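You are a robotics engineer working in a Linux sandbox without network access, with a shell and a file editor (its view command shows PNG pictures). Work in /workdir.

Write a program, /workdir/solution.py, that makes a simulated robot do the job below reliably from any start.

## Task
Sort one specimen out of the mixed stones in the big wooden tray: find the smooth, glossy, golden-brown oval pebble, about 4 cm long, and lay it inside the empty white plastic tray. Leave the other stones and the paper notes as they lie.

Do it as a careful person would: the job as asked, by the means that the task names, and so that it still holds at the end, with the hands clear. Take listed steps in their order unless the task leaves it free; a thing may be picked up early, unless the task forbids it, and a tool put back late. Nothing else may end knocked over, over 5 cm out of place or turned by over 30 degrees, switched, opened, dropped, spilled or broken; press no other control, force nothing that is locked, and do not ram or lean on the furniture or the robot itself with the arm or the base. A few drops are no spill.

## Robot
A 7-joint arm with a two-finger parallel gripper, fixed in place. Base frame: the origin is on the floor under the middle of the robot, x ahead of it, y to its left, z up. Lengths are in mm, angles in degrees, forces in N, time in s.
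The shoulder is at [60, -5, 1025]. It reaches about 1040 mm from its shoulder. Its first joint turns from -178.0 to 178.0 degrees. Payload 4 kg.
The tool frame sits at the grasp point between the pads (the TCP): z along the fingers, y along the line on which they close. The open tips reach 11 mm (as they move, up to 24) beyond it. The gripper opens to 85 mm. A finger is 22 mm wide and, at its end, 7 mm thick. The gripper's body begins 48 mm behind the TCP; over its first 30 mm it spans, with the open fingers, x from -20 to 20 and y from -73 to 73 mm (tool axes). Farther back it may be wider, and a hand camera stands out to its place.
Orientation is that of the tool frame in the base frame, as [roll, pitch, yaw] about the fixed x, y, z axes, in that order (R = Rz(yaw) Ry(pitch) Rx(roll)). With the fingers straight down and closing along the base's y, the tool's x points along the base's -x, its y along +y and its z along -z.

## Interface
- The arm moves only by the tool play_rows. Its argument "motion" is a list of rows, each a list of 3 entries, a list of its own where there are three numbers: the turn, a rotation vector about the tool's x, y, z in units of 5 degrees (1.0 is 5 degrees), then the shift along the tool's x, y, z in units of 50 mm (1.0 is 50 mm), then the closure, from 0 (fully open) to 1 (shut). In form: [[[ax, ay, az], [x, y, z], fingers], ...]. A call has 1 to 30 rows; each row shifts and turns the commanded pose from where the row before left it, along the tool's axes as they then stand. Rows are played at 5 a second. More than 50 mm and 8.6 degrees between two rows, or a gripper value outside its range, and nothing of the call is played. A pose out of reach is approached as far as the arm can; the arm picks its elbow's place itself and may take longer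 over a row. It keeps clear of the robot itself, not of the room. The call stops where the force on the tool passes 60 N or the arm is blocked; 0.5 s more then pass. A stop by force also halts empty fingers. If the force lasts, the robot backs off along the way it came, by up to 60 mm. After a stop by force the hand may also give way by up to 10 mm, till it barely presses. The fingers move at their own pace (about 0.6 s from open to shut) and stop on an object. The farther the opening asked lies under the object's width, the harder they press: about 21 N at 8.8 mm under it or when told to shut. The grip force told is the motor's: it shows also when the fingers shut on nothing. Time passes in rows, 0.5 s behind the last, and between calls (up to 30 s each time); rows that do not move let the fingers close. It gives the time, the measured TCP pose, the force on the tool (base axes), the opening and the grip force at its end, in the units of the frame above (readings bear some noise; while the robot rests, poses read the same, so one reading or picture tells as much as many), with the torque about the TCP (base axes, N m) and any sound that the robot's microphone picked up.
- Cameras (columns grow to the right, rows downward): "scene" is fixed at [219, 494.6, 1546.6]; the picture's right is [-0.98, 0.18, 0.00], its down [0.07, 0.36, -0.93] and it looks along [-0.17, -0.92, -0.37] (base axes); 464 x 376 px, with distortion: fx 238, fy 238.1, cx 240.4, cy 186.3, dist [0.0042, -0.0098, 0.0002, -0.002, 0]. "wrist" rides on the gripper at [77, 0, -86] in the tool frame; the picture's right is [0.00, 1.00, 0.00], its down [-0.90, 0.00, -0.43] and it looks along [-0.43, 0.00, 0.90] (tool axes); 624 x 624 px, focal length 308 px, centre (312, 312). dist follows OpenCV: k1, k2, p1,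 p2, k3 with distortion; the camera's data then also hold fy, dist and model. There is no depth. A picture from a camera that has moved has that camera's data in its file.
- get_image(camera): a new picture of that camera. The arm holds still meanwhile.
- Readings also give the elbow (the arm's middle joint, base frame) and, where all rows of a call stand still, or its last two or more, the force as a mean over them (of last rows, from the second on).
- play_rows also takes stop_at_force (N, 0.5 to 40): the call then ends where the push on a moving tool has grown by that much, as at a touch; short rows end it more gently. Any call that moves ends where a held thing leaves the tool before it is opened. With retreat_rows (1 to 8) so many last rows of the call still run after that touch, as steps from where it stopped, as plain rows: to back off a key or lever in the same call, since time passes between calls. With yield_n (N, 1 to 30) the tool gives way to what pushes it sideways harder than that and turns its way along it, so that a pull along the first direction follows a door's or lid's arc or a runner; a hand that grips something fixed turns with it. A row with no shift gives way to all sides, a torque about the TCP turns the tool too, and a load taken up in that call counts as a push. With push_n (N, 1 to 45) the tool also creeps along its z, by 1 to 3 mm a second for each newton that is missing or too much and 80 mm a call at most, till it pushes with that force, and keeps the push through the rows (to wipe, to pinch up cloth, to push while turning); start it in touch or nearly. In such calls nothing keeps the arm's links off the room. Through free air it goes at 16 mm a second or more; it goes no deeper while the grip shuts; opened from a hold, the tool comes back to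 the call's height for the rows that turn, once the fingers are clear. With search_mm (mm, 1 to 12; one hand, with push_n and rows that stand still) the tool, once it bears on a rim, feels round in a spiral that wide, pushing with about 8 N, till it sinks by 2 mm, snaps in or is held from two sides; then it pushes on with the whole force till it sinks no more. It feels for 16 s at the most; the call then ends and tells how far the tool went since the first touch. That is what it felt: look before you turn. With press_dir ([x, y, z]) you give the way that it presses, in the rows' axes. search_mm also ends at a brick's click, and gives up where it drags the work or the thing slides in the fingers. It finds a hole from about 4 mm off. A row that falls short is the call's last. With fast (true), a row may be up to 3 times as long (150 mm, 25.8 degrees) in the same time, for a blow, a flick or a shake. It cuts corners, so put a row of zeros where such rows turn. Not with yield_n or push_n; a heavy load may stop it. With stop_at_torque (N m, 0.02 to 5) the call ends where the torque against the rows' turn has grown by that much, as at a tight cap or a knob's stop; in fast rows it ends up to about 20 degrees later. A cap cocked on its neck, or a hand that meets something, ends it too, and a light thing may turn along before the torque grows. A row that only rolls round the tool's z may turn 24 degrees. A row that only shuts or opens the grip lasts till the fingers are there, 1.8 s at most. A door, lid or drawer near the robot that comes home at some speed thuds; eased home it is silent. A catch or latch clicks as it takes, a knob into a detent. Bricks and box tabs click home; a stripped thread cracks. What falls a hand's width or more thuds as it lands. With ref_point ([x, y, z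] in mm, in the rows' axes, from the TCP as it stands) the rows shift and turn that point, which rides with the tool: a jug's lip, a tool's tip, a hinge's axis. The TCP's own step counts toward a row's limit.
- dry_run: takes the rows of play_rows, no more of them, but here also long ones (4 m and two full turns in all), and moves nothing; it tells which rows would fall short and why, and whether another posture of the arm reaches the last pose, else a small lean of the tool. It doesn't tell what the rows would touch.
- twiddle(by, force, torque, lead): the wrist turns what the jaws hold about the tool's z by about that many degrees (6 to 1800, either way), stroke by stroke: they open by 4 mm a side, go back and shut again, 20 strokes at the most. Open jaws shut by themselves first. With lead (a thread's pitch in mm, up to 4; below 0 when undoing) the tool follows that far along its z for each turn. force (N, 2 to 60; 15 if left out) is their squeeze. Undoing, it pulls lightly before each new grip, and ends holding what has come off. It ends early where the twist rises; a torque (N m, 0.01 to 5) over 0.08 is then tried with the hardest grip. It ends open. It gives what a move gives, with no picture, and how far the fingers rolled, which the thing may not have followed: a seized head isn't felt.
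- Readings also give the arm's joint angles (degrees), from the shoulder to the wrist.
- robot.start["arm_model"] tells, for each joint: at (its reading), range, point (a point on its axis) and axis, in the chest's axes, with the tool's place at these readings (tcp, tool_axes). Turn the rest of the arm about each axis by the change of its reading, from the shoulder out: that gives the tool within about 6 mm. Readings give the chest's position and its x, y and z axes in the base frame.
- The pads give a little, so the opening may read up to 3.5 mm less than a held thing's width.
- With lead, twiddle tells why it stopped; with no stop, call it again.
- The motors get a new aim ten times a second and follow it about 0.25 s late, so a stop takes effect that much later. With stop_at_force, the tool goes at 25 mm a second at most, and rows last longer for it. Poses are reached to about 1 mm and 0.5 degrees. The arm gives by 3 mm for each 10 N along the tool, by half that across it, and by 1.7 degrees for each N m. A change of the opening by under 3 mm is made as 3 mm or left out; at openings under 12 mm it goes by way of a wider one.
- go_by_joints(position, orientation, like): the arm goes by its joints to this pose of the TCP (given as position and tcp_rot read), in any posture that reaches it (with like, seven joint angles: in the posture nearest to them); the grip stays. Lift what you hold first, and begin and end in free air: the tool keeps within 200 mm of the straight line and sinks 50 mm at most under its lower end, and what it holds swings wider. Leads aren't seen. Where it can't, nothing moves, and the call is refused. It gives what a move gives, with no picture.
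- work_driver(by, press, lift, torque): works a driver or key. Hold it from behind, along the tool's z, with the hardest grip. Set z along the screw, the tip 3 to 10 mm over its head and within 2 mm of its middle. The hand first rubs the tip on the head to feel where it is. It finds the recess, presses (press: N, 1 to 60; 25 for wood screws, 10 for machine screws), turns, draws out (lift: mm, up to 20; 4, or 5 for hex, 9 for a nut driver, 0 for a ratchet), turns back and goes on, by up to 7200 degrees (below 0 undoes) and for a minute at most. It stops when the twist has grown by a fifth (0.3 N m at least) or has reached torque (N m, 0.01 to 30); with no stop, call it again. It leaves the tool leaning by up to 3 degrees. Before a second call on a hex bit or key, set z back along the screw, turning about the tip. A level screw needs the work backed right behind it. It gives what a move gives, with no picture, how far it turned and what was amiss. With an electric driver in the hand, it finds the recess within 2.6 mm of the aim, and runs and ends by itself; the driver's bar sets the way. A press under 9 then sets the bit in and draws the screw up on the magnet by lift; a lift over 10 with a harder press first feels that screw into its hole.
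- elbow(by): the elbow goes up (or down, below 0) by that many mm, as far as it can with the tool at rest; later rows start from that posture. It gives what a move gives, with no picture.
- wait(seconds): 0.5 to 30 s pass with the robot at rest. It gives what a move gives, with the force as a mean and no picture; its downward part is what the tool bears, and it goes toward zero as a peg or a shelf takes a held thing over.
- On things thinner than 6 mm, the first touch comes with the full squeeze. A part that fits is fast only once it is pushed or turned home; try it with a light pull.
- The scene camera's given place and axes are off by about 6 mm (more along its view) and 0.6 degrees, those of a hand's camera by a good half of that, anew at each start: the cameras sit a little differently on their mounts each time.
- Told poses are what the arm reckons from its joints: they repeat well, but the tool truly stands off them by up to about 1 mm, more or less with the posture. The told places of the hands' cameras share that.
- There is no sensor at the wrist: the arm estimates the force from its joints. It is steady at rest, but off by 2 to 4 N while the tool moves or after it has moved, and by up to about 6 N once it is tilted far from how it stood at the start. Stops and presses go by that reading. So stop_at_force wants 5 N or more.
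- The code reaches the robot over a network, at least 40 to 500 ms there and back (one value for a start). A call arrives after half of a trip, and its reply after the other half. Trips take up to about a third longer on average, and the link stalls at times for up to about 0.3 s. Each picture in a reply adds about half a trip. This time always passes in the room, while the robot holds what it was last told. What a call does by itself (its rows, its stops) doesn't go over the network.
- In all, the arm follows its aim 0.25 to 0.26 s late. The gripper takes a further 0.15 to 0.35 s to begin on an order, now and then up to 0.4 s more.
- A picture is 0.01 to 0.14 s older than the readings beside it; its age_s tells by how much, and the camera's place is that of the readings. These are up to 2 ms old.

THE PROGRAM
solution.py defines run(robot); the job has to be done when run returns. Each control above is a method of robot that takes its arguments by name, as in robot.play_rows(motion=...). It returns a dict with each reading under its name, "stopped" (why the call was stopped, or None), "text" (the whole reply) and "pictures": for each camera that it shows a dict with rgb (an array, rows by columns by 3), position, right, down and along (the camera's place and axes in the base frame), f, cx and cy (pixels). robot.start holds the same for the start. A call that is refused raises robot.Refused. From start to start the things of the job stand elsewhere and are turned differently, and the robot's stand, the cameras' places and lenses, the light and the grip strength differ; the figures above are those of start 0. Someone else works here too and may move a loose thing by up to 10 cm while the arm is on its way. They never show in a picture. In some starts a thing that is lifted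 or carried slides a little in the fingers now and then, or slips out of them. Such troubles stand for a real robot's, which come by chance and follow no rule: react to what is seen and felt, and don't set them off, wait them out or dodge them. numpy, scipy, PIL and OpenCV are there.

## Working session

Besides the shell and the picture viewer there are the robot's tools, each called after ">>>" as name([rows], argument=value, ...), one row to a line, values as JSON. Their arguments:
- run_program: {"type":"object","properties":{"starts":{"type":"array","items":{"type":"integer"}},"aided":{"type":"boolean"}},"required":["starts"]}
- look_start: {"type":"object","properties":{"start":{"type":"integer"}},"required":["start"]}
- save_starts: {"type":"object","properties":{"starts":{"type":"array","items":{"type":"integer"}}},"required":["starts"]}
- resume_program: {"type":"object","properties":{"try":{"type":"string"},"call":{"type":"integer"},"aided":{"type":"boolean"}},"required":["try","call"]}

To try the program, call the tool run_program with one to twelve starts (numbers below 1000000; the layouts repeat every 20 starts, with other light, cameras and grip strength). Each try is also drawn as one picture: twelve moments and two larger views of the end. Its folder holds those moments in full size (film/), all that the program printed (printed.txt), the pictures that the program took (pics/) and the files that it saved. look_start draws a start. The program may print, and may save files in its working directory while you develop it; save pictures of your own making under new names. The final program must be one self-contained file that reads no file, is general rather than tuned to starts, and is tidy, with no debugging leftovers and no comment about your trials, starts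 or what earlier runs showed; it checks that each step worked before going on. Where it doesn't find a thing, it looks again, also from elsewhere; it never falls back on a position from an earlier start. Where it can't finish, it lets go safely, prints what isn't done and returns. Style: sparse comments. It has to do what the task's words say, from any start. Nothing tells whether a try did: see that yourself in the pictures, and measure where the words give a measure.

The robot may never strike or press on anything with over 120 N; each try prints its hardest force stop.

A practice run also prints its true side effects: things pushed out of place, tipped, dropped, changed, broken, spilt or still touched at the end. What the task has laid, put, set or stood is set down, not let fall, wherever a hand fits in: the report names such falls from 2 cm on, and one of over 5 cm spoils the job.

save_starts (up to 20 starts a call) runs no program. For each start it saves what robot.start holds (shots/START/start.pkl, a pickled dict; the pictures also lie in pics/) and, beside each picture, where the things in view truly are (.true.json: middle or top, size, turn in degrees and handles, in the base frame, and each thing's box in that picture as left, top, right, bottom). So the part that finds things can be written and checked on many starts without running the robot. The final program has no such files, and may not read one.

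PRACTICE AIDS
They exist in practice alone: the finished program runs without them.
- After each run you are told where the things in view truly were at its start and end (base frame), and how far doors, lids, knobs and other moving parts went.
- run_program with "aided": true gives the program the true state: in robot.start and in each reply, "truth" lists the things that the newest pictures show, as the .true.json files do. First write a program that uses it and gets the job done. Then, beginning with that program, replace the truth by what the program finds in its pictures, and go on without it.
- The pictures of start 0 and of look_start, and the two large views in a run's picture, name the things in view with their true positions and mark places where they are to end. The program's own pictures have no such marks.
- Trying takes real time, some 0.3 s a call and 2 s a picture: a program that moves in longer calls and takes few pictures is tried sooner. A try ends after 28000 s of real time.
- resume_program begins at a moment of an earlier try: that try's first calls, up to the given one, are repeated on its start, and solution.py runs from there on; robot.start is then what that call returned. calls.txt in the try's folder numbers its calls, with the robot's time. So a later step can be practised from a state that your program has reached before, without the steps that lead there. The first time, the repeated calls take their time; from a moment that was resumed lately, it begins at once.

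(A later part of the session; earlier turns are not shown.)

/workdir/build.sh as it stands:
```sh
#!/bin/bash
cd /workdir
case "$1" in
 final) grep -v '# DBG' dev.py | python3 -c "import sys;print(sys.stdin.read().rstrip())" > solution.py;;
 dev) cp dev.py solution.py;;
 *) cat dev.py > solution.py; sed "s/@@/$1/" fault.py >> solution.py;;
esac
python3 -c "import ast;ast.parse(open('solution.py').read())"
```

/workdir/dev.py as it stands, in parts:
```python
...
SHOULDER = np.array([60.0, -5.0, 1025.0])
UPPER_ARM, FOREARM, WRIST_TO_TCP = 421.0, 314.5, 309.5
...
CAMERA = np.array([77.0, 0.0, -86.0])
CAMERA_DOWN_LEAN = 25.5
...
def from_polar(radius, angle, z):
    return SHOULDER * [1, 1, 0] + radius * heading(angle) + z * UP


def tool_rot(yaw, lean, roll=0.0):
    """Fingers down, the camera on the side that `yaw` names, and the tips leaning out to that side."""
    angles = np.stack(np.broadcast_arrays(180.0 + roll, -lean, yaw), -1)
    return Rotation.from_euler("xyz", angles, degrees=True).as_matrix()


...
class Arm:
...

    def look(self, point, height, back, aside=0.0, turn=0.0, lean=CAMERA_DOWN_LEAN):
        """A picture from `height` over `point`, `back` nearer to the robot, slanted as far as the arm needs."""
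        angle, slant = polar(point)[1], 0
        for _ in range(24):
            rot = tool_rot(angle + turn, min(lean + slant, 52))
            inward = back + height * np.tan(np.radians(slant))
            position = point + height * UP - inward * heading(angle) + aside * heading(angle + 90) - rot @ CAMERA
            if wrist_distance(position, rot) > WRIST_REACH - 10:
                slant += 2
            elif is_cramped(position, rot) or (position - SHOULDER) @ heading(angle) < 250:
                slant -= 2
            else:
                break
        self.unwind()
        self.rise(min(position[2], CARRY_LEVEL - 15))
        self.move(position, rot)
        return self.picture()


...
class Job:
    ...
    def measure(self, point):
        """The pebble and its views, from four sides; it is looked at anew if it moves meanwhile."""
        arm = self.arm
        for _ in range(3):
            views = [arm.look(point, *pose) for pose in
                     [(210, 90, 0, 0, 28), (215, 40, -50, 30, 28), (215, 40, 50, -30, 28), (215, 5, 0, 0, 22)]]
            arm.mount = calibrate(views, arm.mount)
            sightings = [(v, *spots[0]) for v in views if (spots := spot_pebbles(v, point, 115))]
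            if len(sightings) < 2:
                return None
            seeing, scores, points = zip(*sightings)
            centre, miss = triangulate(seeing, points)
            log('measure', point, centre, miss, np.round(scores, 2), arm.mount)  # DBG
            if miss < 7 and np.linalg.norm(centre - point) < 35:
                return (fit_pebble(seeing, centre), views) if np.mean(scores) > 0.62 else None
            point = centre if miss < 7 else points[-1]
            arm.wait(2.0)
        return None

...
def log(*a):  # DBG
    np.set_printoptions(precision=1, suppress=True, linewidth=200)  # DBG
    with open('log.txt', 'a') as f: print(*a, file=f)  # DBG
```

```bash
cd /workdir && python3 - <<'E'
import glob,re,numpy as np,collections
Z=collections.defaultdict(list)
for f in sorted(glob.glob('runs/*/log.txt')):
    for l in open(f):
        if l.startswith('plan ['):
            z=float(re.search(r'\[(.*?)\]',l).group(1).split()[2]); Z[f[5:8]].append(z); break
for k,v in Z.items(): print(k,len(v),np.round(v,1), round(np.mean(v),1), round(np.std(v),1))
E
cat runs/004_*/truth.json 2>/dev/null | head -c 600; grep -h -A3 carnelian shots/*/pics/*wrist.true.json | head -20
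```

```text
007 4 [819.3 818.9 819.5 819.5] 819.3 0.2
008 8 [819.2 819.4 820.4 819.5 819.4 820.3 819.3 820.1] 819.7 0.5
009 3 [820.8 819.6 818.3] 819.6 1.0
010 4 [819.4 818.8 821.  820.4] 819.9 0.9
011 3 [820.2 818.5 818.6] 819.1 0.8
012 4 [819.6 817.9 820.  819.3] 819.2 0.8
013 3 [818.  818.7 816.7] 817.8 0.8
017 1 [819.3] 819.3 0.0
018 1 [819.6] 819.6 0.0
019 10 [817.9 824.4 821.6 817.  814.1 815.5 820.6 817.3 817.9 823.3] 819.0 3.2
[[{"name": "tumbled carnelian", "centre": [281.0, -724.0, 820.0], "size": [38.0, 30.0, 23.0], "yaw": -180.0, "tilt": 0, "foot_top_z": [808.0, 831.0]}, {"name": "wash tray", "top": [301.0, -347.0, 804.0], "size": [194.0, 144.0], "yaw": -165.0}, {"name": "porcelain streak plate", "centre": [-70.0, -640.0, 803.0], "size": [65.0, 50.0, 6.0], "yaw": 180.0, "tilt": 0, "foot_top_z": [800.0, 806.0]}, {"name": "steel pin magnet", "centre": [-190.0, -640.0, 813.0], "size": [22.0, 22.0, 26.0], "yaw": 180.0, "tilt": 0, "foot_top_z": [800.0, 826.0]}, {"name": "big amethyst cluster", "centre": [127.0, -612.{"time_s": 0.0, "things": [{"name": "tumbled carnelian", "centre": [331.0, -724.0, 820.0], "size": [38.0, 30.0, 23.0], "yaw": -180.0, "tilt": 0, "foot_top_z": [808.0, 831.0]}, {"name": "wash tray", "top": [353.0, -362.0, 804.0], "size": [194.0, 144.0], "yaw": -57.0}, {"name": "white plastic tray", "centre": [353.0, -362.0, 812.0], "size": [200.0, 150.0, 25.0], "yaw": -57.0, "tilt": 0, "foot_top_z": [800.0, 825.0], "box": [40, 49, 271, 285]}]}
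--
{"time_s": 0.0, "things": [{"name": "tumbled carnelian", "centre": [281.0, -724.0, 820.0], "size": [38.0, 30.0, 23.0], "yaw": -180.0, "tilt": 0, "foot_top_z": [808.0, 831.0]}, {"name": "wash tray", "top": [301.0, -347.0, 804.0], "size": [194.0, 144.0], "yaw": -165.0}, {"name": "porcelain streak plate", "centre": [-70.0, -640.0, 803.0], "size": [65.0, 50.0, 6.0], "yaw": 180.0, "tilt": 0, "foot_top_z": [800.0, 806.0], "box": [62, 243, 119, 293]}, {"name": "steel pin magnet", "centre": [-190.0, -640.0, 813.0], "size": [22.0, 22.0, 26.0], "yaw": 180.0, "tilt": 0, "foot_top_z": [800.0, 826.0], "box": [35, 155, 70, 177]}, {"name": "big amethyst cluster", "centre": [127.0, -612.0, 829.0], "size": [89.0, 60.0, 42.0], "yaw": -180.0, "tilt": 0, "foot_top_z": [808.0, 850.0], "box": [115, 392, 140, 414]}]}
--
{"time_s": 0.0, "things": [{"name": "tumbled carnelian", "centre": [281.0, -724.0, 820.0], "size": [38.0, 30.0, 23.0], "yaw": -180.0, "tilt": 0, "foot_top_z": [808.0, 831.0], "box": [93, 408, 115, 430]}, {"name": "wash tray", "top": [281.0, -405.0, 804.0], "size": [194.0, 144.0], "yaw": -133.0}, {"name": "big amethyst cluster", "centre": [127.0, -612.0, 829.0], "size": [89.0, 60.0, 42.0], "yaw": -180.0, "tilt": 0, "foot_top_z": [808.0, 850.0], "box": [119, 328, 160, 371]}, {"name": "porcelain streak plate", "centre": [-70.0, -640.0, 803.0], "size": [65.0, 50.0, 6.0], "yaw": 180.0, "tilt": 0, "foot_top_z": [800.0, 806.0], "box": [67, 171, 125, 226]}, {"name": "pale amethyst", "centre": [109.0, -659.0, 829.0], "size": [53.0, 41.0, 41.0], "yaw": 180.0, "tilt": 0, "foot_top_z": [808.0, 849.0], "box": [91, 328, 123, 356]}, {"name": "steel pin magnet", "centre": [-190.0, -640.0, 813.0], "size": [22.0, 22.0, 26.0], "yaw": 180.0, "tilt": 0, "foot_top_z": [800.0, 826.0], "box": [41,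 67, 77, 95]}]}
--
{"time_s": 0.0, "things": [{"name": "tumbled carnelian", "centre": [231.0, -723.0, 820.0], "size": [38.0, 30.0, 23.0], "yaw": -180.0, "tilt": 0, "foot_top_z": [808.0, 831.0]}, {"name": "wash tray", "top": [346.0, -452.0, 804.0], "size": [194.0, 144.0], "yaw": -168.0}, {"name": "porcelain streak plate", "centre": [-120.0, -640.0, 803.0], "size": [65.0, 50.0, 6.0], "yaw": -180.0, "tilt": 0, "foot_top_z": [800.0, 806.0], "box": [94, 186, 161, 252]}, {"name": "big amethyst cluster", "centre": [77.0, -612.0, 829.0], "size": [89.0, 60.0, 42.0], "yaw": -180.0, "tilt": 0, "foot_top_z": [808.0, 850.0], "box": [152, 375, 164, 382]}, {"name": "steel pin magnet", "centre": [-240.0, -640.0, 813.0], "size": [22.0, 22.0, 26.0], "yaw": -180.0, "tilt": 0, "foot_top_z": [800.0, 826.0], "box": [65, 57, 108, 92]}, {"name": "pale amethyst", "centre": [59.0, -659.0, 829.0], "size": [53.0, 41.0, 41.0], "yaw": 180.0, "tilt": 0, "foot_top_z": [808.0, 849.0], "box": [119, 375, 154, 405]}, {"name": "long dark amethyst", "centre": [109.0, -655.0, 824.0], "size": [85.0, 68.0, 32.0], "yaw": -180.0, "tilt": 0, "foot_top_z": [808.0, 840.0], "box": [123, 394, 138, 414]}, {"name": "bismuth crystal", "centre": [156.0, -622.0, 816.0], "size": [23.0, 30.0, 15.0], "yaw": 180.0, "tilt": 0, "foot_top_z": [808.0, 824.0]}, {"name": "grey and purple jasper", "centre": [72.0, -719.0, 822.0], "size": [78.0, 61.0, 27.0], "yaw": 180.0, "tilt": 0, "foot_top_z": [808.0, 836.0], "box": [67, 375, 124, 410]}, {"name": "green bismuth note", "centre": [170.0, -624.0, 808.0], "corners": [[160.0, -653.0, 808.0], [205.0, -628.0, 809.0], [167.0, -583.0, 809.0], [136.0, -628.0, 808.0]], "top_z": 809.0, "own_corners": [[193.0, -601.0, 809.0], [151.0, -596.0, 808.0], [143.0, -648.0, 808.0], [198.0, -646.0, 808.0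]], "lies_open": 1.0, "box": [190, 427, 205, 449]}, {"name": "alabaster slab", "centre": [170.0, -659.0, 814.0], "size": [51.0, 27.0, 12.0], "yaw": 180.0, "tilt": 1, "foot_top_z": [808.0, 820.0]}, {"name": "green magnesite note", "centre": [181.0, -673.0, 808.0], "corners": [[187.0, -708.0, 808.0], [211.0, -682.0, 808.0], [183.0, -637.0, 809.0], [138.0, -678.0, 808.0]], "top_z": 809.0, "own_corners": [[203.0, -643.0, 809.0], [156.0, -650.0, 808.0], [148.0, -690.0, 808.0], [207.0, -699.0, 808.0]], "lies_open": 1.0}, {"name": "white magnesite slab", "centre": [175.0, -683.0, 815.0], "size": [59.0, 29.0, 13.0], "yaw": 180.0, "tilt": 0, "foot_top_z": [808.0, 821.0]}, {"name": "red banded jasper", "centre": [73.0, -773.0, 823.0], "size": [66.0, 60.0, 30.0], "yaw": 180.0, "tilt": 0, "foot_top_z": [808.0, 838.0], "box": [26, 375, 82, 408]}, {"name": "long pink dolomite", "centre": [144.0, -718.0, 816.0], "size": [47.0, 28.0, 17.0], "yaw": 180.0, "tilt": 0, "foot_top_z": [808.0, 825.0], "box": [105, 406, 127, 435]}, {"name": "small pink dolomite", "centre": [128.0, -739.0, 817.0], "size": [34.0, 28.0, 18.0], "yaw": 180.0, "tilt": 0, "foot_top_z": [808.0, 826.0], "box": [89, 406, 110, 424]}]}
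--
{"time_s": 0.0, "things": [{"name": "tumbled carnelian", "centre": [231.0, -774.0, 820.0], "size": [38.0, 30.0, 23.0], "yaw": -180.0, "tilt": 0, "foot_top_z": [808.0, 831.0]}, {"name": "wash tray", "top": [1.0, -450.0, 804.0], "size": [194.0, 144.0], "yaw": -90.0}, {"name": "white plastic tray", "centre": [1.0, -450.0, 812.0], "size": [200.0, 150.0, 25.0], "yaw": -90.0, "tilt": 0, "foot_top_z": [800.0, 825.0], "box": [113, 353, 286, 454]}, {"name": "steel pin magnet", "centre": [-240.0, -690.0, 813.0], "size": [22.0, 22.0, 26.0], "yaw": 180.0, "tilt": 0, "foot_top_z": [800.0, 826.0]}]}
--
{"time_s": 0.0, "things": [{"name": "tumbled carnelian", "centre": [281.0, -773.0, 820.0], "size": [38.0, 30.0, 23.0], "yaw": -180.0, "tilt": 0, "foot_top_z": [808.0, 831.0]}, {"name": "wash tray", "top": [430.0, -447.0, 804.0], "size": [194.0, 144.0], "yaw": -80.0}, {"name": "white plastic tray", "centre": [430.0, -447.0, 812.0], "size": [200.0, 150.0, 25.0], "yaw": -80.0, "tilt": 0, "foot_top_z": [800.0, 825.0], "box": [131, 301, 314, 421]}, {"name": "peach stilbite on basalt", "centre": [282.0, -668.0, 820.0], "size": [34.0, 67.0, 24.0], "yaw": -180.0, "tilt": 0, "foot_top_z": [808.0, 832.0], "box": [0, 253, 8, 271]}, {"name": "green stilbite note", "centre": [284.0, -662.0, 808.0], "corners": [[283.0, -704.0, 808.0], [319.0, -661.0, 808.0], [298.0, -634.0, 808.0], [250.0, -654.0, 808.0]], "top_z": 808.0, "own_corners": [[314.0, -640.0, 808.0], [256.0, -639.0, 808.0], [267.0, -691.0, 808.0], [305.0, -688.0, 808.0]], "lies_open": 1.0}, {"name": "red agate geode", "centre": [355.0, -665.0, 819.0], "size": [51.0, 53.0, 21.0], "yaw": 180.0, "tilt": 0, "foot_top_z": [808.0, 829.0], "box": [10, 297, 35, 332]}, {"name": "bismuth crystal", "centre": [206.0, -672.0, 816.0], "size": [23.0,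 30.0, 15.0], "yaw": 180.0, "tilt": 0, "foot_top_z": [808.0, 824.0]}, {"name": "green bismuth note", "centre": [220.0, -674.0, 808.0], "corners": [[210.0, -703.0, 808.0], [255.0, -678.0, 809.0], [217.0, -633.0, 809.0], [186.0, -678.0, 808.0]], "top_z": 809.0, "own_corners": [[243.0, -651.0, 809.0], [201.0, -646.0, 808.0], [193.0, -698.0, 808.0], [248.0, -696.0, 808.0]], "lies_open": 1.0}, {"name": "big amethyst cluster", "centre": [127.0, -662.0, 829.0], "size": [89.0, 60.0, 42.0], "yaw": -180.0, "tilt": 0, "foot_top_z": [808.0, 850.0]}, {"name": "narrow geode half", "centre": [382.0, -676.0, 817.0], "size": [31.0, 35.0, 18.0], "yaw": 180.0, "tilt": 0, "foot_top_z": [808.0, 826.0], "box": [16, 327, 43, 350]}, {"name": "dark blue dyed geode half", "centre": [449.0, -661.0, 817.0], "size": [38.0, 33.0, 17.0], "yaw": 180.0, "tilt": 0, "foot_top_z": [808.0, 826.0], "box": [51, 375, 62, 392]}, {"name": "alabaster slab", "centre": [220.0, -709.0, 814.0], "size": [51.0, 27.0, 12.0], "yaw": 180.0, "tilt": 1, "foot_top_z": [808.0, 820.0]}]}
--
{"time_s": 0.0, "things": [{"name": "tumbled carnelian", "centre": [331.0, -774.0, 820.0], "size": [38.0, 30.0, 23.0], "yaw": -180.0, "tilt": 0, "foot_top_z": [808.0, 831.0]}, {"name": "wash tray", "top": [411.0, -443.0, 804.0], "size": [194.0, 144.0], "yaw": 155.0}, {"name": "white plastic tray", "centre": [411.0, -443.0, 812.0], "size": [200.0, 150.0, 25.0], "yaw": 155.0, "tilt": 0, "foot_top_z": [800.0, 825.0], "box": [119, 196, 294, 392]}, {"name": "narrow geode half", "centre": [432.0, -676.0, 817.0], "size": [31.0, 35.0, 18.0], "yaw": 180.0, "tilt": 0, "foot_top_z": [808.0, 826.0], "box": [0, 317, 11, 338]}, {"name": "dark blue dyed geode half", "centre": [499.0, -662.0, 817.0], "size": [38.0, 33.0, 17.0], "yaw": 180.0, "tilt": 0, "foot_top_z":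 [808.0, 826.0], "box": [23, 366, 31, 379]}]}
--
{"time_s": 0.0, "things": [{"name": "tumbled carnelian", "centre": [231.0, -774.0, 820.0], "size": [38.0, 30.0, 23.0], "yaw": -180.0, "tilt": 0, "foot_top_z": [808.0, 831.0], "box": [55, 438, 78, 460]}, {"name": "wash tray", "top": [146.0, -496.0, 804.0], "size": [194.0, 144.0], "yaw": -14.0}, {"name": "white plastic tray", "centre": [146.0, -496.0, 812.0], "size": [200.0, 150.0, 25.0], "yaw": -14.0, "tilt": 0, "foot_top_z": [800.0, 825.0], "box": [176, 343, 283, 463]}]}
--
{"time_s": 0.0, "things": [{"name": "tumbled carnelian", "centre": [331.0, -674.0, 820.0], "size": [38.0, 30.0, 23.0], "yaw": -180.0, "tilt": 0, "foot_top_z": [808.0, 831.0]}, {"name": "wash tray", "top": [172.0, -391.0, 804.0], "size": [194.0, 144.0], "yaw": 76.0}, {"name": "round desert rose", "centre": [610.0, -555.0, 827.0], "size": [67.0, 44.0, 39.0], "yaw": -180.0, "tilt": 0, "foot_top_z": [808.0, 847.0], "box": [3, 323, 28, 358]}, {"name": "gypsum fan", "centre": [594.0, -584.0, 823.0], "size": [48.0, 40.0, 30.0], "yaw": 180.0, "tilt": 0, "foot_top_z": [808.0, 838.0], "box": [0, 310, 11, 342]}, {"name": "white plastic tray", "centre": [172.0, -391.0, 812.0], "size": [200.0, 150.0, 25.0], "yaw": 76.0, "tilt": 0, "foot_top_z": [800.0, 825.0]}, {"name": "curled pink heart note", "centre": [656.0, -565.0, 816.0], "corners": [[644.0, -590.0, 808.0], [665.0, -606.0, 808.0], [663.0, -538.0, 817.0], [636.0, -544.0, 808.0]], "top_z": 842.0, "own_corners": [[661.0, -544.0, 836.0], [636.0, -544.0, 808.0], [644.0, -590.0, 808.0], [662.0, -590.0, 828.0]], "lies_open": 0.62, "box": [20, 366, 40, 385]}]}
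--
{"time_s": 0.0, "things": [{"name": "tumbled carnelian", "centre": [231.0, -674.0, 820.0], "size": [38.0, 30.0, 23.0], "yaw": -180.0, "tilt": 0, "foot_top_z": [808.0, 831.0], "box": [104, 299, 134, 330]}, {"name": "wash tray", "top": [57.0, -399.0, 804.0], "size": [194.0, 144.0], "yaw": -166.0}, {"name": "white plastic tray", "centre": [57.0, -399.0, 812.0], "size": [200.0, 150.0, 25.0], "yaw": -166.0, "tilt": 0, "foot_top_z": [800.0, 825.0], "box": [248, 0, 441, 268]}, {"name": "big amethyst cluster", "centre": [77.0, -562.0, 829.0], "size": [89.0, 60.0, 42.0], "yaw": -180.0, "tilt": 0, "foot_top_z": [808.0, 850.0], "box": [146, 123, 211, 224]}, {"name": "small bismuth bar", "centre": [149.0, -553.0, 812.0], "size": [20.0, 11.0, 7.0], "yaw": 180.0, "tilt": 0, "foot_top_z": [808.0, 815.0], "box": [204, 238, 216, 256]}, {"name": "bismuth crystal", "centre": [156.0, -572.0, 816.0], "size": [23.0, 30.0, 15.0], "yaw": 180.0, "tilt": 0, "foot_top_z": [808.0, 824.0], "box": [180, 242, 207, 264]}, {"name": "green bismuth note", "centre": [170.0, -574.0, 808.0], "corners": [[160.0, -603.0, 808.0], [204.0, -578.0, 809.0], [167.0, -533.0, 809.0], [136.0, -578.0, 808.0]], "top_z": 809.0, "own_corners": [[193.0, -551.0, 809.0], [151.0, -546.0, 808.0], [143.0, -598.0, 808.0], [197.0, -596.0, 808.0]], "lies_open": 1.0, "box": [173, 234, 220, 292]}, {"name": "peach stilbite on basalt", "centre": [232.0, -569.0, 820.0], "size": [34.0, 67.0, 24.0], "yaw": 180.0, "tilt": 0, "foot_top_z": [808.0, 832.0], "box": [176, 301, 226, 330]}, {"name": "long dark amethyst", "centre": [109.0, -605.0, 824.0], "size": [85.0, 68.0, 32.0], "yaw": 180.0, "tilt": 0, "foot_top_z": [808.0, 840.0], "box": [109, 173, 189, 252]}, {"name": "green stilbite note", "centre": [234.0, -562.0, 808.0], "corners": [[233.0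, -604.0, 808.0], [269.0, -561.0, 808.0], [248.0, -534.0, 808.0], [200.0, -554.0, 808.0]], "top_z": 808.0, "own_corners": [[264.0, -541.0, 808.0], [206.0, -539.0, 808.0], [216.0, -591.0, 808.0], [255.0, -588.0, 808.0]], "lies_open": 1.0, "box": [185, 288, 228, 338]}, {"name": "pale amethyst", "centre": [59.0, -609.0, 829.0], "size": [53.0, 41.0, 41.0], "yaw": 180.0, "tilt": 0, "foot_top_z": [808.0, 849.0], "box": [103, 122, 155, 188]}, {"name": "alabaster slab", "centre": [170.0, -609.0, 814.0], "size": [51.0, 27.0, 12.0], "yaw": 180.0, "tilt": 1, "foot_top_z": [808.0, 820.0], "box": [149, 242, 173, 287]}, {"name": "pink amethyst note", "centre": [78.0, -601.0, 808.0], "corners": [[77.0, -633.0, 808.0], [104.0, -614.0, 808.0], [87.0, -569.0, 808.0], [40.0, -598.0, 808.0]], "top_z": 808.0, "own_corners": [[101.0, -576.0, 808.0], [52.0, -583.0, 808.0], [57.0, -622.0, 808.0], [99.0, -627.0, 808.0]], "lies_open": 1.0}, {"name": "green magnesite note", "centre": [181.0, -623.0, 808.0], "corners": [[186.0, -658.0, 808.0], [211.0, -632.0, 808.0], [183.0, -587.0, 809.0], [138.0, -628.0, 808.0]], "top_z": 809.0, "own_corners": [[202.0, -594.0, 809.0], [156.0, -600.0, 808.0], [148.0, -640.0, 808.0], [207.0, -650.0, 808.0]], "lies_open": 1.0, "box": [125, 236, 187, 297]}, {"name": "white magnesite slab", "centre": [174.0, -633.0, 815.0], "size": [59.0, 29.0, 13.0], "yaw": 180.0, "tilt": 0, "foot_top_z": [808.0, 821.0], "box": [126, 243, 160, 294]}, {"name": "red agate geode", "centre": [305.0, -565.0, 819.0], "size": [51.0, 53.0, 21.0], "yaw": 180.0, "tilt": 0, "foot_top_z": [808.0, 829.0], "box": [198, 346, 233, 381]}]}
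--
```

```bash
cd /workdir && python3 - <<'E'
s=open('dev.py').read()
def rep(a,b):
    global s
    assert s.count(a)==1,(s.count(a),a)
    s=s.replace(a,b)
rep("turn=0.0, lean=CAMERA_DOWN_LEAN):","turn=0.0, lean=CAMERA_DOWN_LEAN, roll=0.0):")
rep("rot = tool_rot(angle + turn, min(lean + slant, 52))","rot = tool_rot(angle + turn, min(lean + slant, 52), roll)")
open('dev.py','w').write(s)
E
cat > t17.py <<'E'
import dev,numpy as np
from dev import *
np.set_printoptions(precision=2,suppress=True,linewidth=200)
class A(Arm):
    def __init__(s): s.mount=np.zeros(6)
    def unwind(s): pass
    def rise(s,z): pass
    def move(s,p,r): s.p,s.r=p,r
    def picture(s): return s.p,s.r
a=A()
c,sn=np.cos(np.radians(25.5)),np.sin(np.radians(25.5))
CAX=np.array([[0,1,0],[-c,0,-sn],[-sn,0,c]]).T
rng=np.random.default_rng(0)
def ev(poses,R):
    tgt=from_polar(R,0,819.5)
    P=[a.look(tgt,*p) for p in poses]
    cams=[(p+r@CAMERA,r@CAX) for p,r in P]
    pts=np.vstack([tgt,tgt+rng.uniform([-130,-190,-12],[170,190,25],(120,3))])
    n=len(cams);spread=np.repeat([[3.5,.35]]+[[.25,.04]]*n,3,1).ravel()
    def f(x):
        m=(x[:6*n+6]*spread).reshape(-1,6);Q=pts+x[6*n+6:].reshape(-1,3);o=[]
        for (p,ax),d in zip(cams,m[1:]):
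            mm=m[0]+d;q=(Q-(p+ax@mm[:3]))@(ax@Rotation.from_rotvec(mm[3:],degrees=True).as_matrix())
            o.append(q[:,:2]/q[:,2:]*308)
        return np.array(o)
    N=6*n+6+pts.size;f0=f(np.zeros(N));vis=(np.abs(f0).max(-1)<305)&(f0[...,1]<np.where(np.abs(f0[...,0])<88,180,35))
    J=np.array([((f(np.eye(N)[i]*1e-3)-f0)[vis]).ravel()/1e-3 for i in range(N)]).T/0.3
    H=J.T@J+np.diag(np.r_[np.ones(6*n+6),np.ones(pts.size)*1e-4]);C=np.linalg.inv(H)
    info=[]
    for (p,r),(cp,ax),px in zip(P,cams,f0[:,0]):
        w=p-WRIST_TO_TCP*r[:,2]-SHOULDER
        info.append('wa%d tilt(%d,%d) px(%d,%d) z%d'%(np.degrees(np.arctan2(w[1],w[0])),*np.degrees(np.arcsin(ax[:2,2])),*px,p[2]))
    return np.sqrt(np.diag(C)[6*n+6:6*n+9]),info
S={'flat':[(210,90,0,0,28),(215,40,-50,30,28),(215,40,50,-30,28),(215,5,0,0,22)],
'lean42':[(210,90,0,0,42),(215,40,-50,30,28),(215,40,50,-30,28),(215,5,0,0,22)],
'roll+14':[(210,90,0,0,28),(215,40,-50,30,28,14),(215,40,50,-30,28,-14),(215,5,0,0,22)],
'roll-14':[(210,90,0,0,28),(215,40,-50,30,28,-14),(215,40,50,-30,28,14),(215,5,0,0,22)],
'roll+14t20':[(210,90,0,0,30),(215,40,-50,20,28,14),(215,40,50,-20,28,-14),(215,5,0,0,20)],
'roll+14t-20':[(210,90,0,0,30),(215,40,-50,-20,28,14),(215,40,50,20,28,-14),(215,5,0,0,20)],
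'roll+16t-30':[(210,90,0,0,30),(215,40,-50,-30,28,16),(215,40,50,30,28,-16),(215,5,0,0,20)],
'roll-16t-30':[(210,90,0,0,30),(215,40,-50,-30,28,-16),(215,40,50,30,28,16),(215,5,0,0,20)],
}
for k,v in S.items():
    for R in (420,690,830):
        sd,info=ev(v,R);print(k,R,sd,info if R!=830 else '')
E
python3 t17.py
```

```text
flat 420 [0.48 0.43 1.21] ['wa0 tilt(-19,0) px(0,-117) z935', 'wa-28 tilt(0,0) px(-38,-73) z923', 'wa28 tilt(0,0) px(38,-73) z923', 'wa0 tilt(-7,0) px(0,-26) z928']
flat 690 [0.48 0.44 2.36] ['wa0 tilt(2,0) px(0,-116) z917', 'wa-15 tilt(2,1) px(-33,-71) z922', 'wa15 tilt(2,-1) px(33,-71) z922', 'wa0 tilt(-3,0) px(0,-26) z925']
flat 830 [0.48 0.44 2.36] 
lean42 420 [0.62 0.47 1.91] ['wa0 tilt(-7,0) px(0,-35) z923', 'wa-28 tilt(0,0) px(-38,-73) z923', 'wa28 tilt(0,0) px(38,-73) z923', 'wa0 tilt(-7,0) px(0,-26) z928']
lean42 690 [0.6  0.45 1.67] ['wa0 tilt(8,0) px(0,-40) z915', 'wa-15 tilt(2,1) px(-33,-71) z922', 'wa15 tilt(2,-1) px(33,-71) z922', 'wa0 tilt(-3,0) px(0,-26) z925']
lean42 830 [0.52 0.44 1.23] 
roll+14 420 [0.53 0.35 1.13] ['wa0 tilt(-19,0) px(0,-117) z935', 'wa-34 tilt(-4,11) px(42,-70) z924', 'wa34 tilt(-4,-11) px(-42,-70) z924', 'wa0 tilt(-7,0) px(0,-26) z928']
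roll+14 690 [1.04 0.37 2.44] ['wa0 tilt(2,0) px(0,-116) z917', 'wa-18 tilt(-4,11) px(42,-70) z924', 'wa18 tilt(-4,-11) px(-42,-70) z924', 'wa0 tilt(-3,0) px(0,-26) z925']
roll+14 830 [1.07 0.38 2.42] 
roll-14 420 [0.95 0.74 2.33] ['wa0 tilt(-19,0) px(0,-117) z935', 'wa-15 tilt(0,-14) px(-146,-75) z931', 'wa15 tilt(0,14) px(146,-75) z931', 'wa0 tilt(-7,0) px(0,-26) z928']
roll-14 690 [1.09 0.72 1.69] ['wa0 tilt(2,0) px(0,-116) z917', 'wa-10 tilt(7,-9) px(-112,-67) z924', 'wa10 tilt(7,9) px(112,-67) z924', 'wa0 tilt(-3,0) px(0,-26) z925']
roll-14 830 [1.09 0.73 1.69] 
roll+14t20 420 [0.64 0.42 1.08] ['wa0 tilt(-17,0) px(0,-105) z933', 'wa-33 tilt(-2,12) px(27,-64) z924', 'wa33 tilt(-2,-12) px(-27,-64) z924', 'wa0 tilt(-9,0) px(0,-36) z930']
roll+14t20 690 [1.11 0.43 1.85] ['wa0 tilt(4,0) px(0,-104) z916', 'wa-17 tilt(-2,12) px(27,-64) z924', 'wa17 tilt(-2,-12) px(-27,-64) z924', 'wa0 tilt(-5,0) px(0,-36) z927']
roll+14t20 830 [1.11 0.43 1.85] 
roll+14t-20 420 [1.83 0.55 2.54] ['wa0 tilt(-17,0) px(0,-105) z933', 'wa-11 tilt(-5,15) px(6,-21) z933', 'wa11 tilt(-5,-15) px(-6,-21) z933', 'wa0 tilt(-9,0) px(0,-36) z930']
roll+14t-20 690 [1.16 0.65 1.32] ['wa0 tilt(4,0) px(0,-104) z916', 'wa-5 tilt(5,11) px(-14,-20) z924', 'wa5 tilt(5,-11) px(14,-20) z924', 'wa0 tilt(-5,0) px(0,-36) z927']
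roll+14t-20 830 [1.16 0.65 1.32] 
roll+16t-30 420 [1.66 0.42 3.42] ['wa0 tilt(-17,0) px(0,-105) z933', 'wa-7 tilt(-1,17) px(22,-10) z933', 'wa7 tilt(-1,-17) px(-22,-10) z933', 'wa0 tilt(-9,0) px(0,-36) z930']
roll+16t-30 690 [0.9  0.47 1.36] ['wa0 tilt(4,0) px(0,-104) z916', 'wa-2 tilt(8,11) px(-9,-6) z925', 'wa2 tilt(8,-11) px(9,-6) z925', 'wa0 tilt(-5,0) px(0,-36) z927']
roll+16t-30 830 [0.9  0.47 1.36] 
roll-16t-30 420 [0.95 0.73 1.83] ['wa0 tilt(-17,0) px(0,-105) z933', 'wa18 tilt(-5,-13) px(-182,16) z925', 'wa-18 tilt(-5,13) px(182,16) z925', 'wa0 tilt(-9,0) px(0,-36) z930']
roll-16t-30 690 [1.4  0.71 1.74] ['wa0 tilt(4,0) px(0,-104) z916', 'wa9 tilt(-5,-13) px(-182,16) z925', 'wa-9 tilt(-5,13) px(182,16) z925', 'wa0 tilt(-5,0) px(0,-36) z927']
roll-16t-30 830 [1.39 0.7  1.74] 
```

```bash
cd /workdir && python3 - <<'E'
s=open('t17.py').read()
i=s.index("S={")
s=s[:i]+'''S={
'32/8':[(210,90,0,0,32),(215,40,-50,30,28),(215,40,50,-30,28),(215,5,0,0,8)],
'36/8':[(210,90,0,0,36),(215,40,-50,30,28),(215,40,50,-30,28),(215,5,0,0,8)],
'40/8':[(210,95,0,0,40),(215,40,-50,30,28),(215,40,50,-30,28),(215,0,0,0,8)],
'36/2':[(210,90,0,0,36),(215,40,-50,30,28),(215,40,50,-30,28),(215,-5,0,0,4)],
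'roll14':[(210,90,0,0,30,14),(215,40,-50,30,28),(215,40,50,-30,28),(215,5,0,0,18,-14)],
}
for k,v in S.items():
    for R in (420,600,690,760,830,900):
        sd,info=ev(v,R);print(k,R,sd,info[0],'|',info[3], [round(R+60-(p+r@CAMERA)[0]) for p,r in [a.look(from_polar(R,0,819),*q) for q in v]])
'''
open('t17.py','w').write(s)
E
python3 t17.py
```

```text
32/8 420 [0.55 0.43 1.3 ] wa0 tilt(-15,0) px(0,-93) z931 | wa0 tilt(-17,0) px(0,-105) z938 [5, 32, 32, 5]
32/8 600 [0.48 0.42 1.14] wa0 tilt(2,0) px(0,-95) z917 | wa0 tilt(-17,0) px(0,-105) z938 [75, 40, 40, 5]
32/8 690 [0.44 0.42 1.01] wa0 tilt(6,0) px(0,-92) z915 | wa0 tilt(-17,0) px(0,-105) z938 [90, 40, 40, 5]
32/8 760 [0.44 0.42 1.01] wa0 tilt(6,0) px(0,-92) z915 | wa0 tilt(-17,0) px(0,-105) z938 [90, 40, 40, 5]
32/8 830 [0.49 0.43 1.3 ] wa0 tilt(6,0) px(0,-92) z915 | wa0 tilt(-11,0) px(0,-104) z932 [90, 40, 40, 28]
32/8 900 [0.49 0.42 2.06] wa0 tilt(6,0) px(0,-92) z915 | wa0 tilt(-3,0) px(0,-104) z925 [90, 63, 63, 59]
36/8 420 [0.54 0.43 1.23] wa0 tilt(-13,0) px(0,-68) z929 | wa0 tilt(-17,0) px(0,-105) z938 [-3, 32, 32, 5]
36/8 600 [0.53 0.42 1.3 ] wa0 tilt(2,0) px(0,-74) z917 | wa0 tilt(-17,0) px(0,-105) z938 [60, 40, 40, 5]
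36/8 690 [0.48 0.42 1.14] wa0 tilt(6,0) px(0,-72) z915 | wa0 tilt(-17,0) px(0,-105) z938 [75, 40, 40, 5]
36/8 760 [0.44 0.42 1.  ] wa0 tilt(10,0) px(0,-69) z914 | wa0 tilt(-17,0) px(0,-105) z938 [90, 40, 40, 5]
36/8 830 [0.48 0.42 1.23] wa0 tilt(10,0) px(0,-69) z914 | wa0 tilt(-11,0) px(0,-104) z932 [90, 40, 40, 28]
36/8 900 [0.49 0.42 1.99] wa0 tilt(10,0) px(0,-69) z914 | wa0 tilt(-3,0) px(0,-104) z925 [90, 63, 63, 59]
40/8 420 [0.54 0.44 1.2 ] wa0 tilt(-11,0) px(0,-51) z927 | wa0 tilt(-17,0) px(0,-97) z938 [-7, 32, 32, 0]
40/8 600 [0.54 0.42 1.24] wa0 tilt(4,0) px(0,-59) z916 | wa0 tilt(-17,0) px(0,-97) z938 [58, 40, 40, 0]
40/8 690 [0.51 0.42 1.17] wa0 tilt(6,0) px(0,-58) z915 | wa0 tilt(-17,0) px(0,-97) z938 [65, 40, 40, 0]
40/8 760 [0.46 0.42 1.03] wa0 tilt(10,0) px(0,-56) z914 | wa0 tilt(-17,0) px(0,-97) z938 [80, 40, 40, 0]
40/8 830 [0.46 0.42 1.1 ] wa0 tilt(14,0) px(0,-53) z914 | wa0 tilt(-11,0) px(0,-97) z932 [95, 40, 40, 23]
40/8 900 [0.49 0.42 1.91] wa0 tilt(14,0) px(0,-53) z914 | wa0 tilt(-1,0) px(0,-97) z924 [95, 63, 63, 62]
36/2 420 [0.51 0.43 1.15] wa0 tilt(-13,0) px(0,-68) z929 | wa0 tilt(-21,0) px(0,-113) z943 [-3, 32, 32, -5]
36/2 600 [0.48 0.42 1.15] wa0 tilt(2,0) px(0,-74) z917 | wa0 tilt(-21,0) px(0,-113) z943 [60, 40, 40, -5]
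36/2 690 [0.45 0.42 1.04] wa0 tilt(6,0) px(0,-72) z915 | wa0 tilt(-21,0) px(0,-113) z943 [75, 40, 40, -5]
36/2 760 [0.41 0.41 0.92] wa0 tilt(10,0) px(0,-69) z914 | wa0 tilt(-21,0) px(0,-113) z943 [90, 40, 40, -5]
36/2 830 [0.48 0.43 1.29] wa0 tilt(10,0) px(0,-69) z914 | wa0 tilt(-11,0) px(0,-113) z932 [90, 40, 40, 33]
36/2 900 [0.49 0.42 2.19] wa0 tilt(10,0) px(0,-69) z914 | wa0 tilt(-3,0) px(0,-113) z925 [90, 63, 63, 65]
roll14 420 [0.5  0.39 1.45] wa-10 tilt(-15,12) px(80,-106) z933 | wa11 tilt(-7,-12) px(-74,-45) z931 [14, 32, 32, 5]
roll14 600 [0.46 0.4  1.43] wa-8 tilt(1,12) px(80,-104) z919 | wa6 tilt(-7,-12) px(-74,-45) z931 [83, 40, 40, 5]
roll14 690 [0.46 0.4  1.37] wa-7 tilt(3,12) px(80,-103) z918 | wa5 tilt(-7,-12) px(-74,-45) z931 [90, 40, 40, 5]
roll14 760 [0.45 0.4  1.33] wa-6 tilt(3,12) px(80,-103) z918 | wa5 tilt(-7,-12) px(-74,-45) z931 [90, 40, 40, 5]
roll14 830 [0.46 0.4  1.48] wa-5 tilt(3,12) px(80,-103) z918 | wa4 tilt(-6,-12) px(-74,-45) z929 [90, 40, 40, 13]
roll14 900 [0.48 0.4  2.09] wa-4 tilt(3,12) px(80,-103) z918 | wa4 tilt(1,-12) px(-74,-44) z924 [90, 63, 63, 43]
```

```bash
cd /workdir && python3 - <<'E'
s=open('dev.py').read()
def rep(a,b):
    global s
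    assert s.count(a)==1,(s.count(a),a)
    s=s.replace(a,b)
rep("turn=0.0, lean=CAMERA_DOWN_LEAN, roll=0.0):","turn=0.0, lean=CAMERA_DOWN_LEAN):")
rep("rot = tool_rot(angle + turn, min(lean + slant, 52), roll)","rot = tool_rot(angle + turn, min(lean + slant, 52))")
rep('''            views = [arm.look(point, *pose) for pose in
                     [(210, 90, 0, 0, 28), (215, 40, -50, 30, 28), (215, 40, 50, -30, 28), (215, 5, 0, 0, 22)]]
''','''            # The views differ in both turn and lean; without that the camera's mount could not be told.
            views = [arm.look(point, *pose) for pose in
                     [(210, 95, 0, 0, 40), (215, 40, -50, 30, 28), (215, 40, 50, -30, 28), (215, 0, 0, 0, 8)]]
''')
open('dev.py','w').write(s)
E
./build.sh dev
```

```text
(no output)
```

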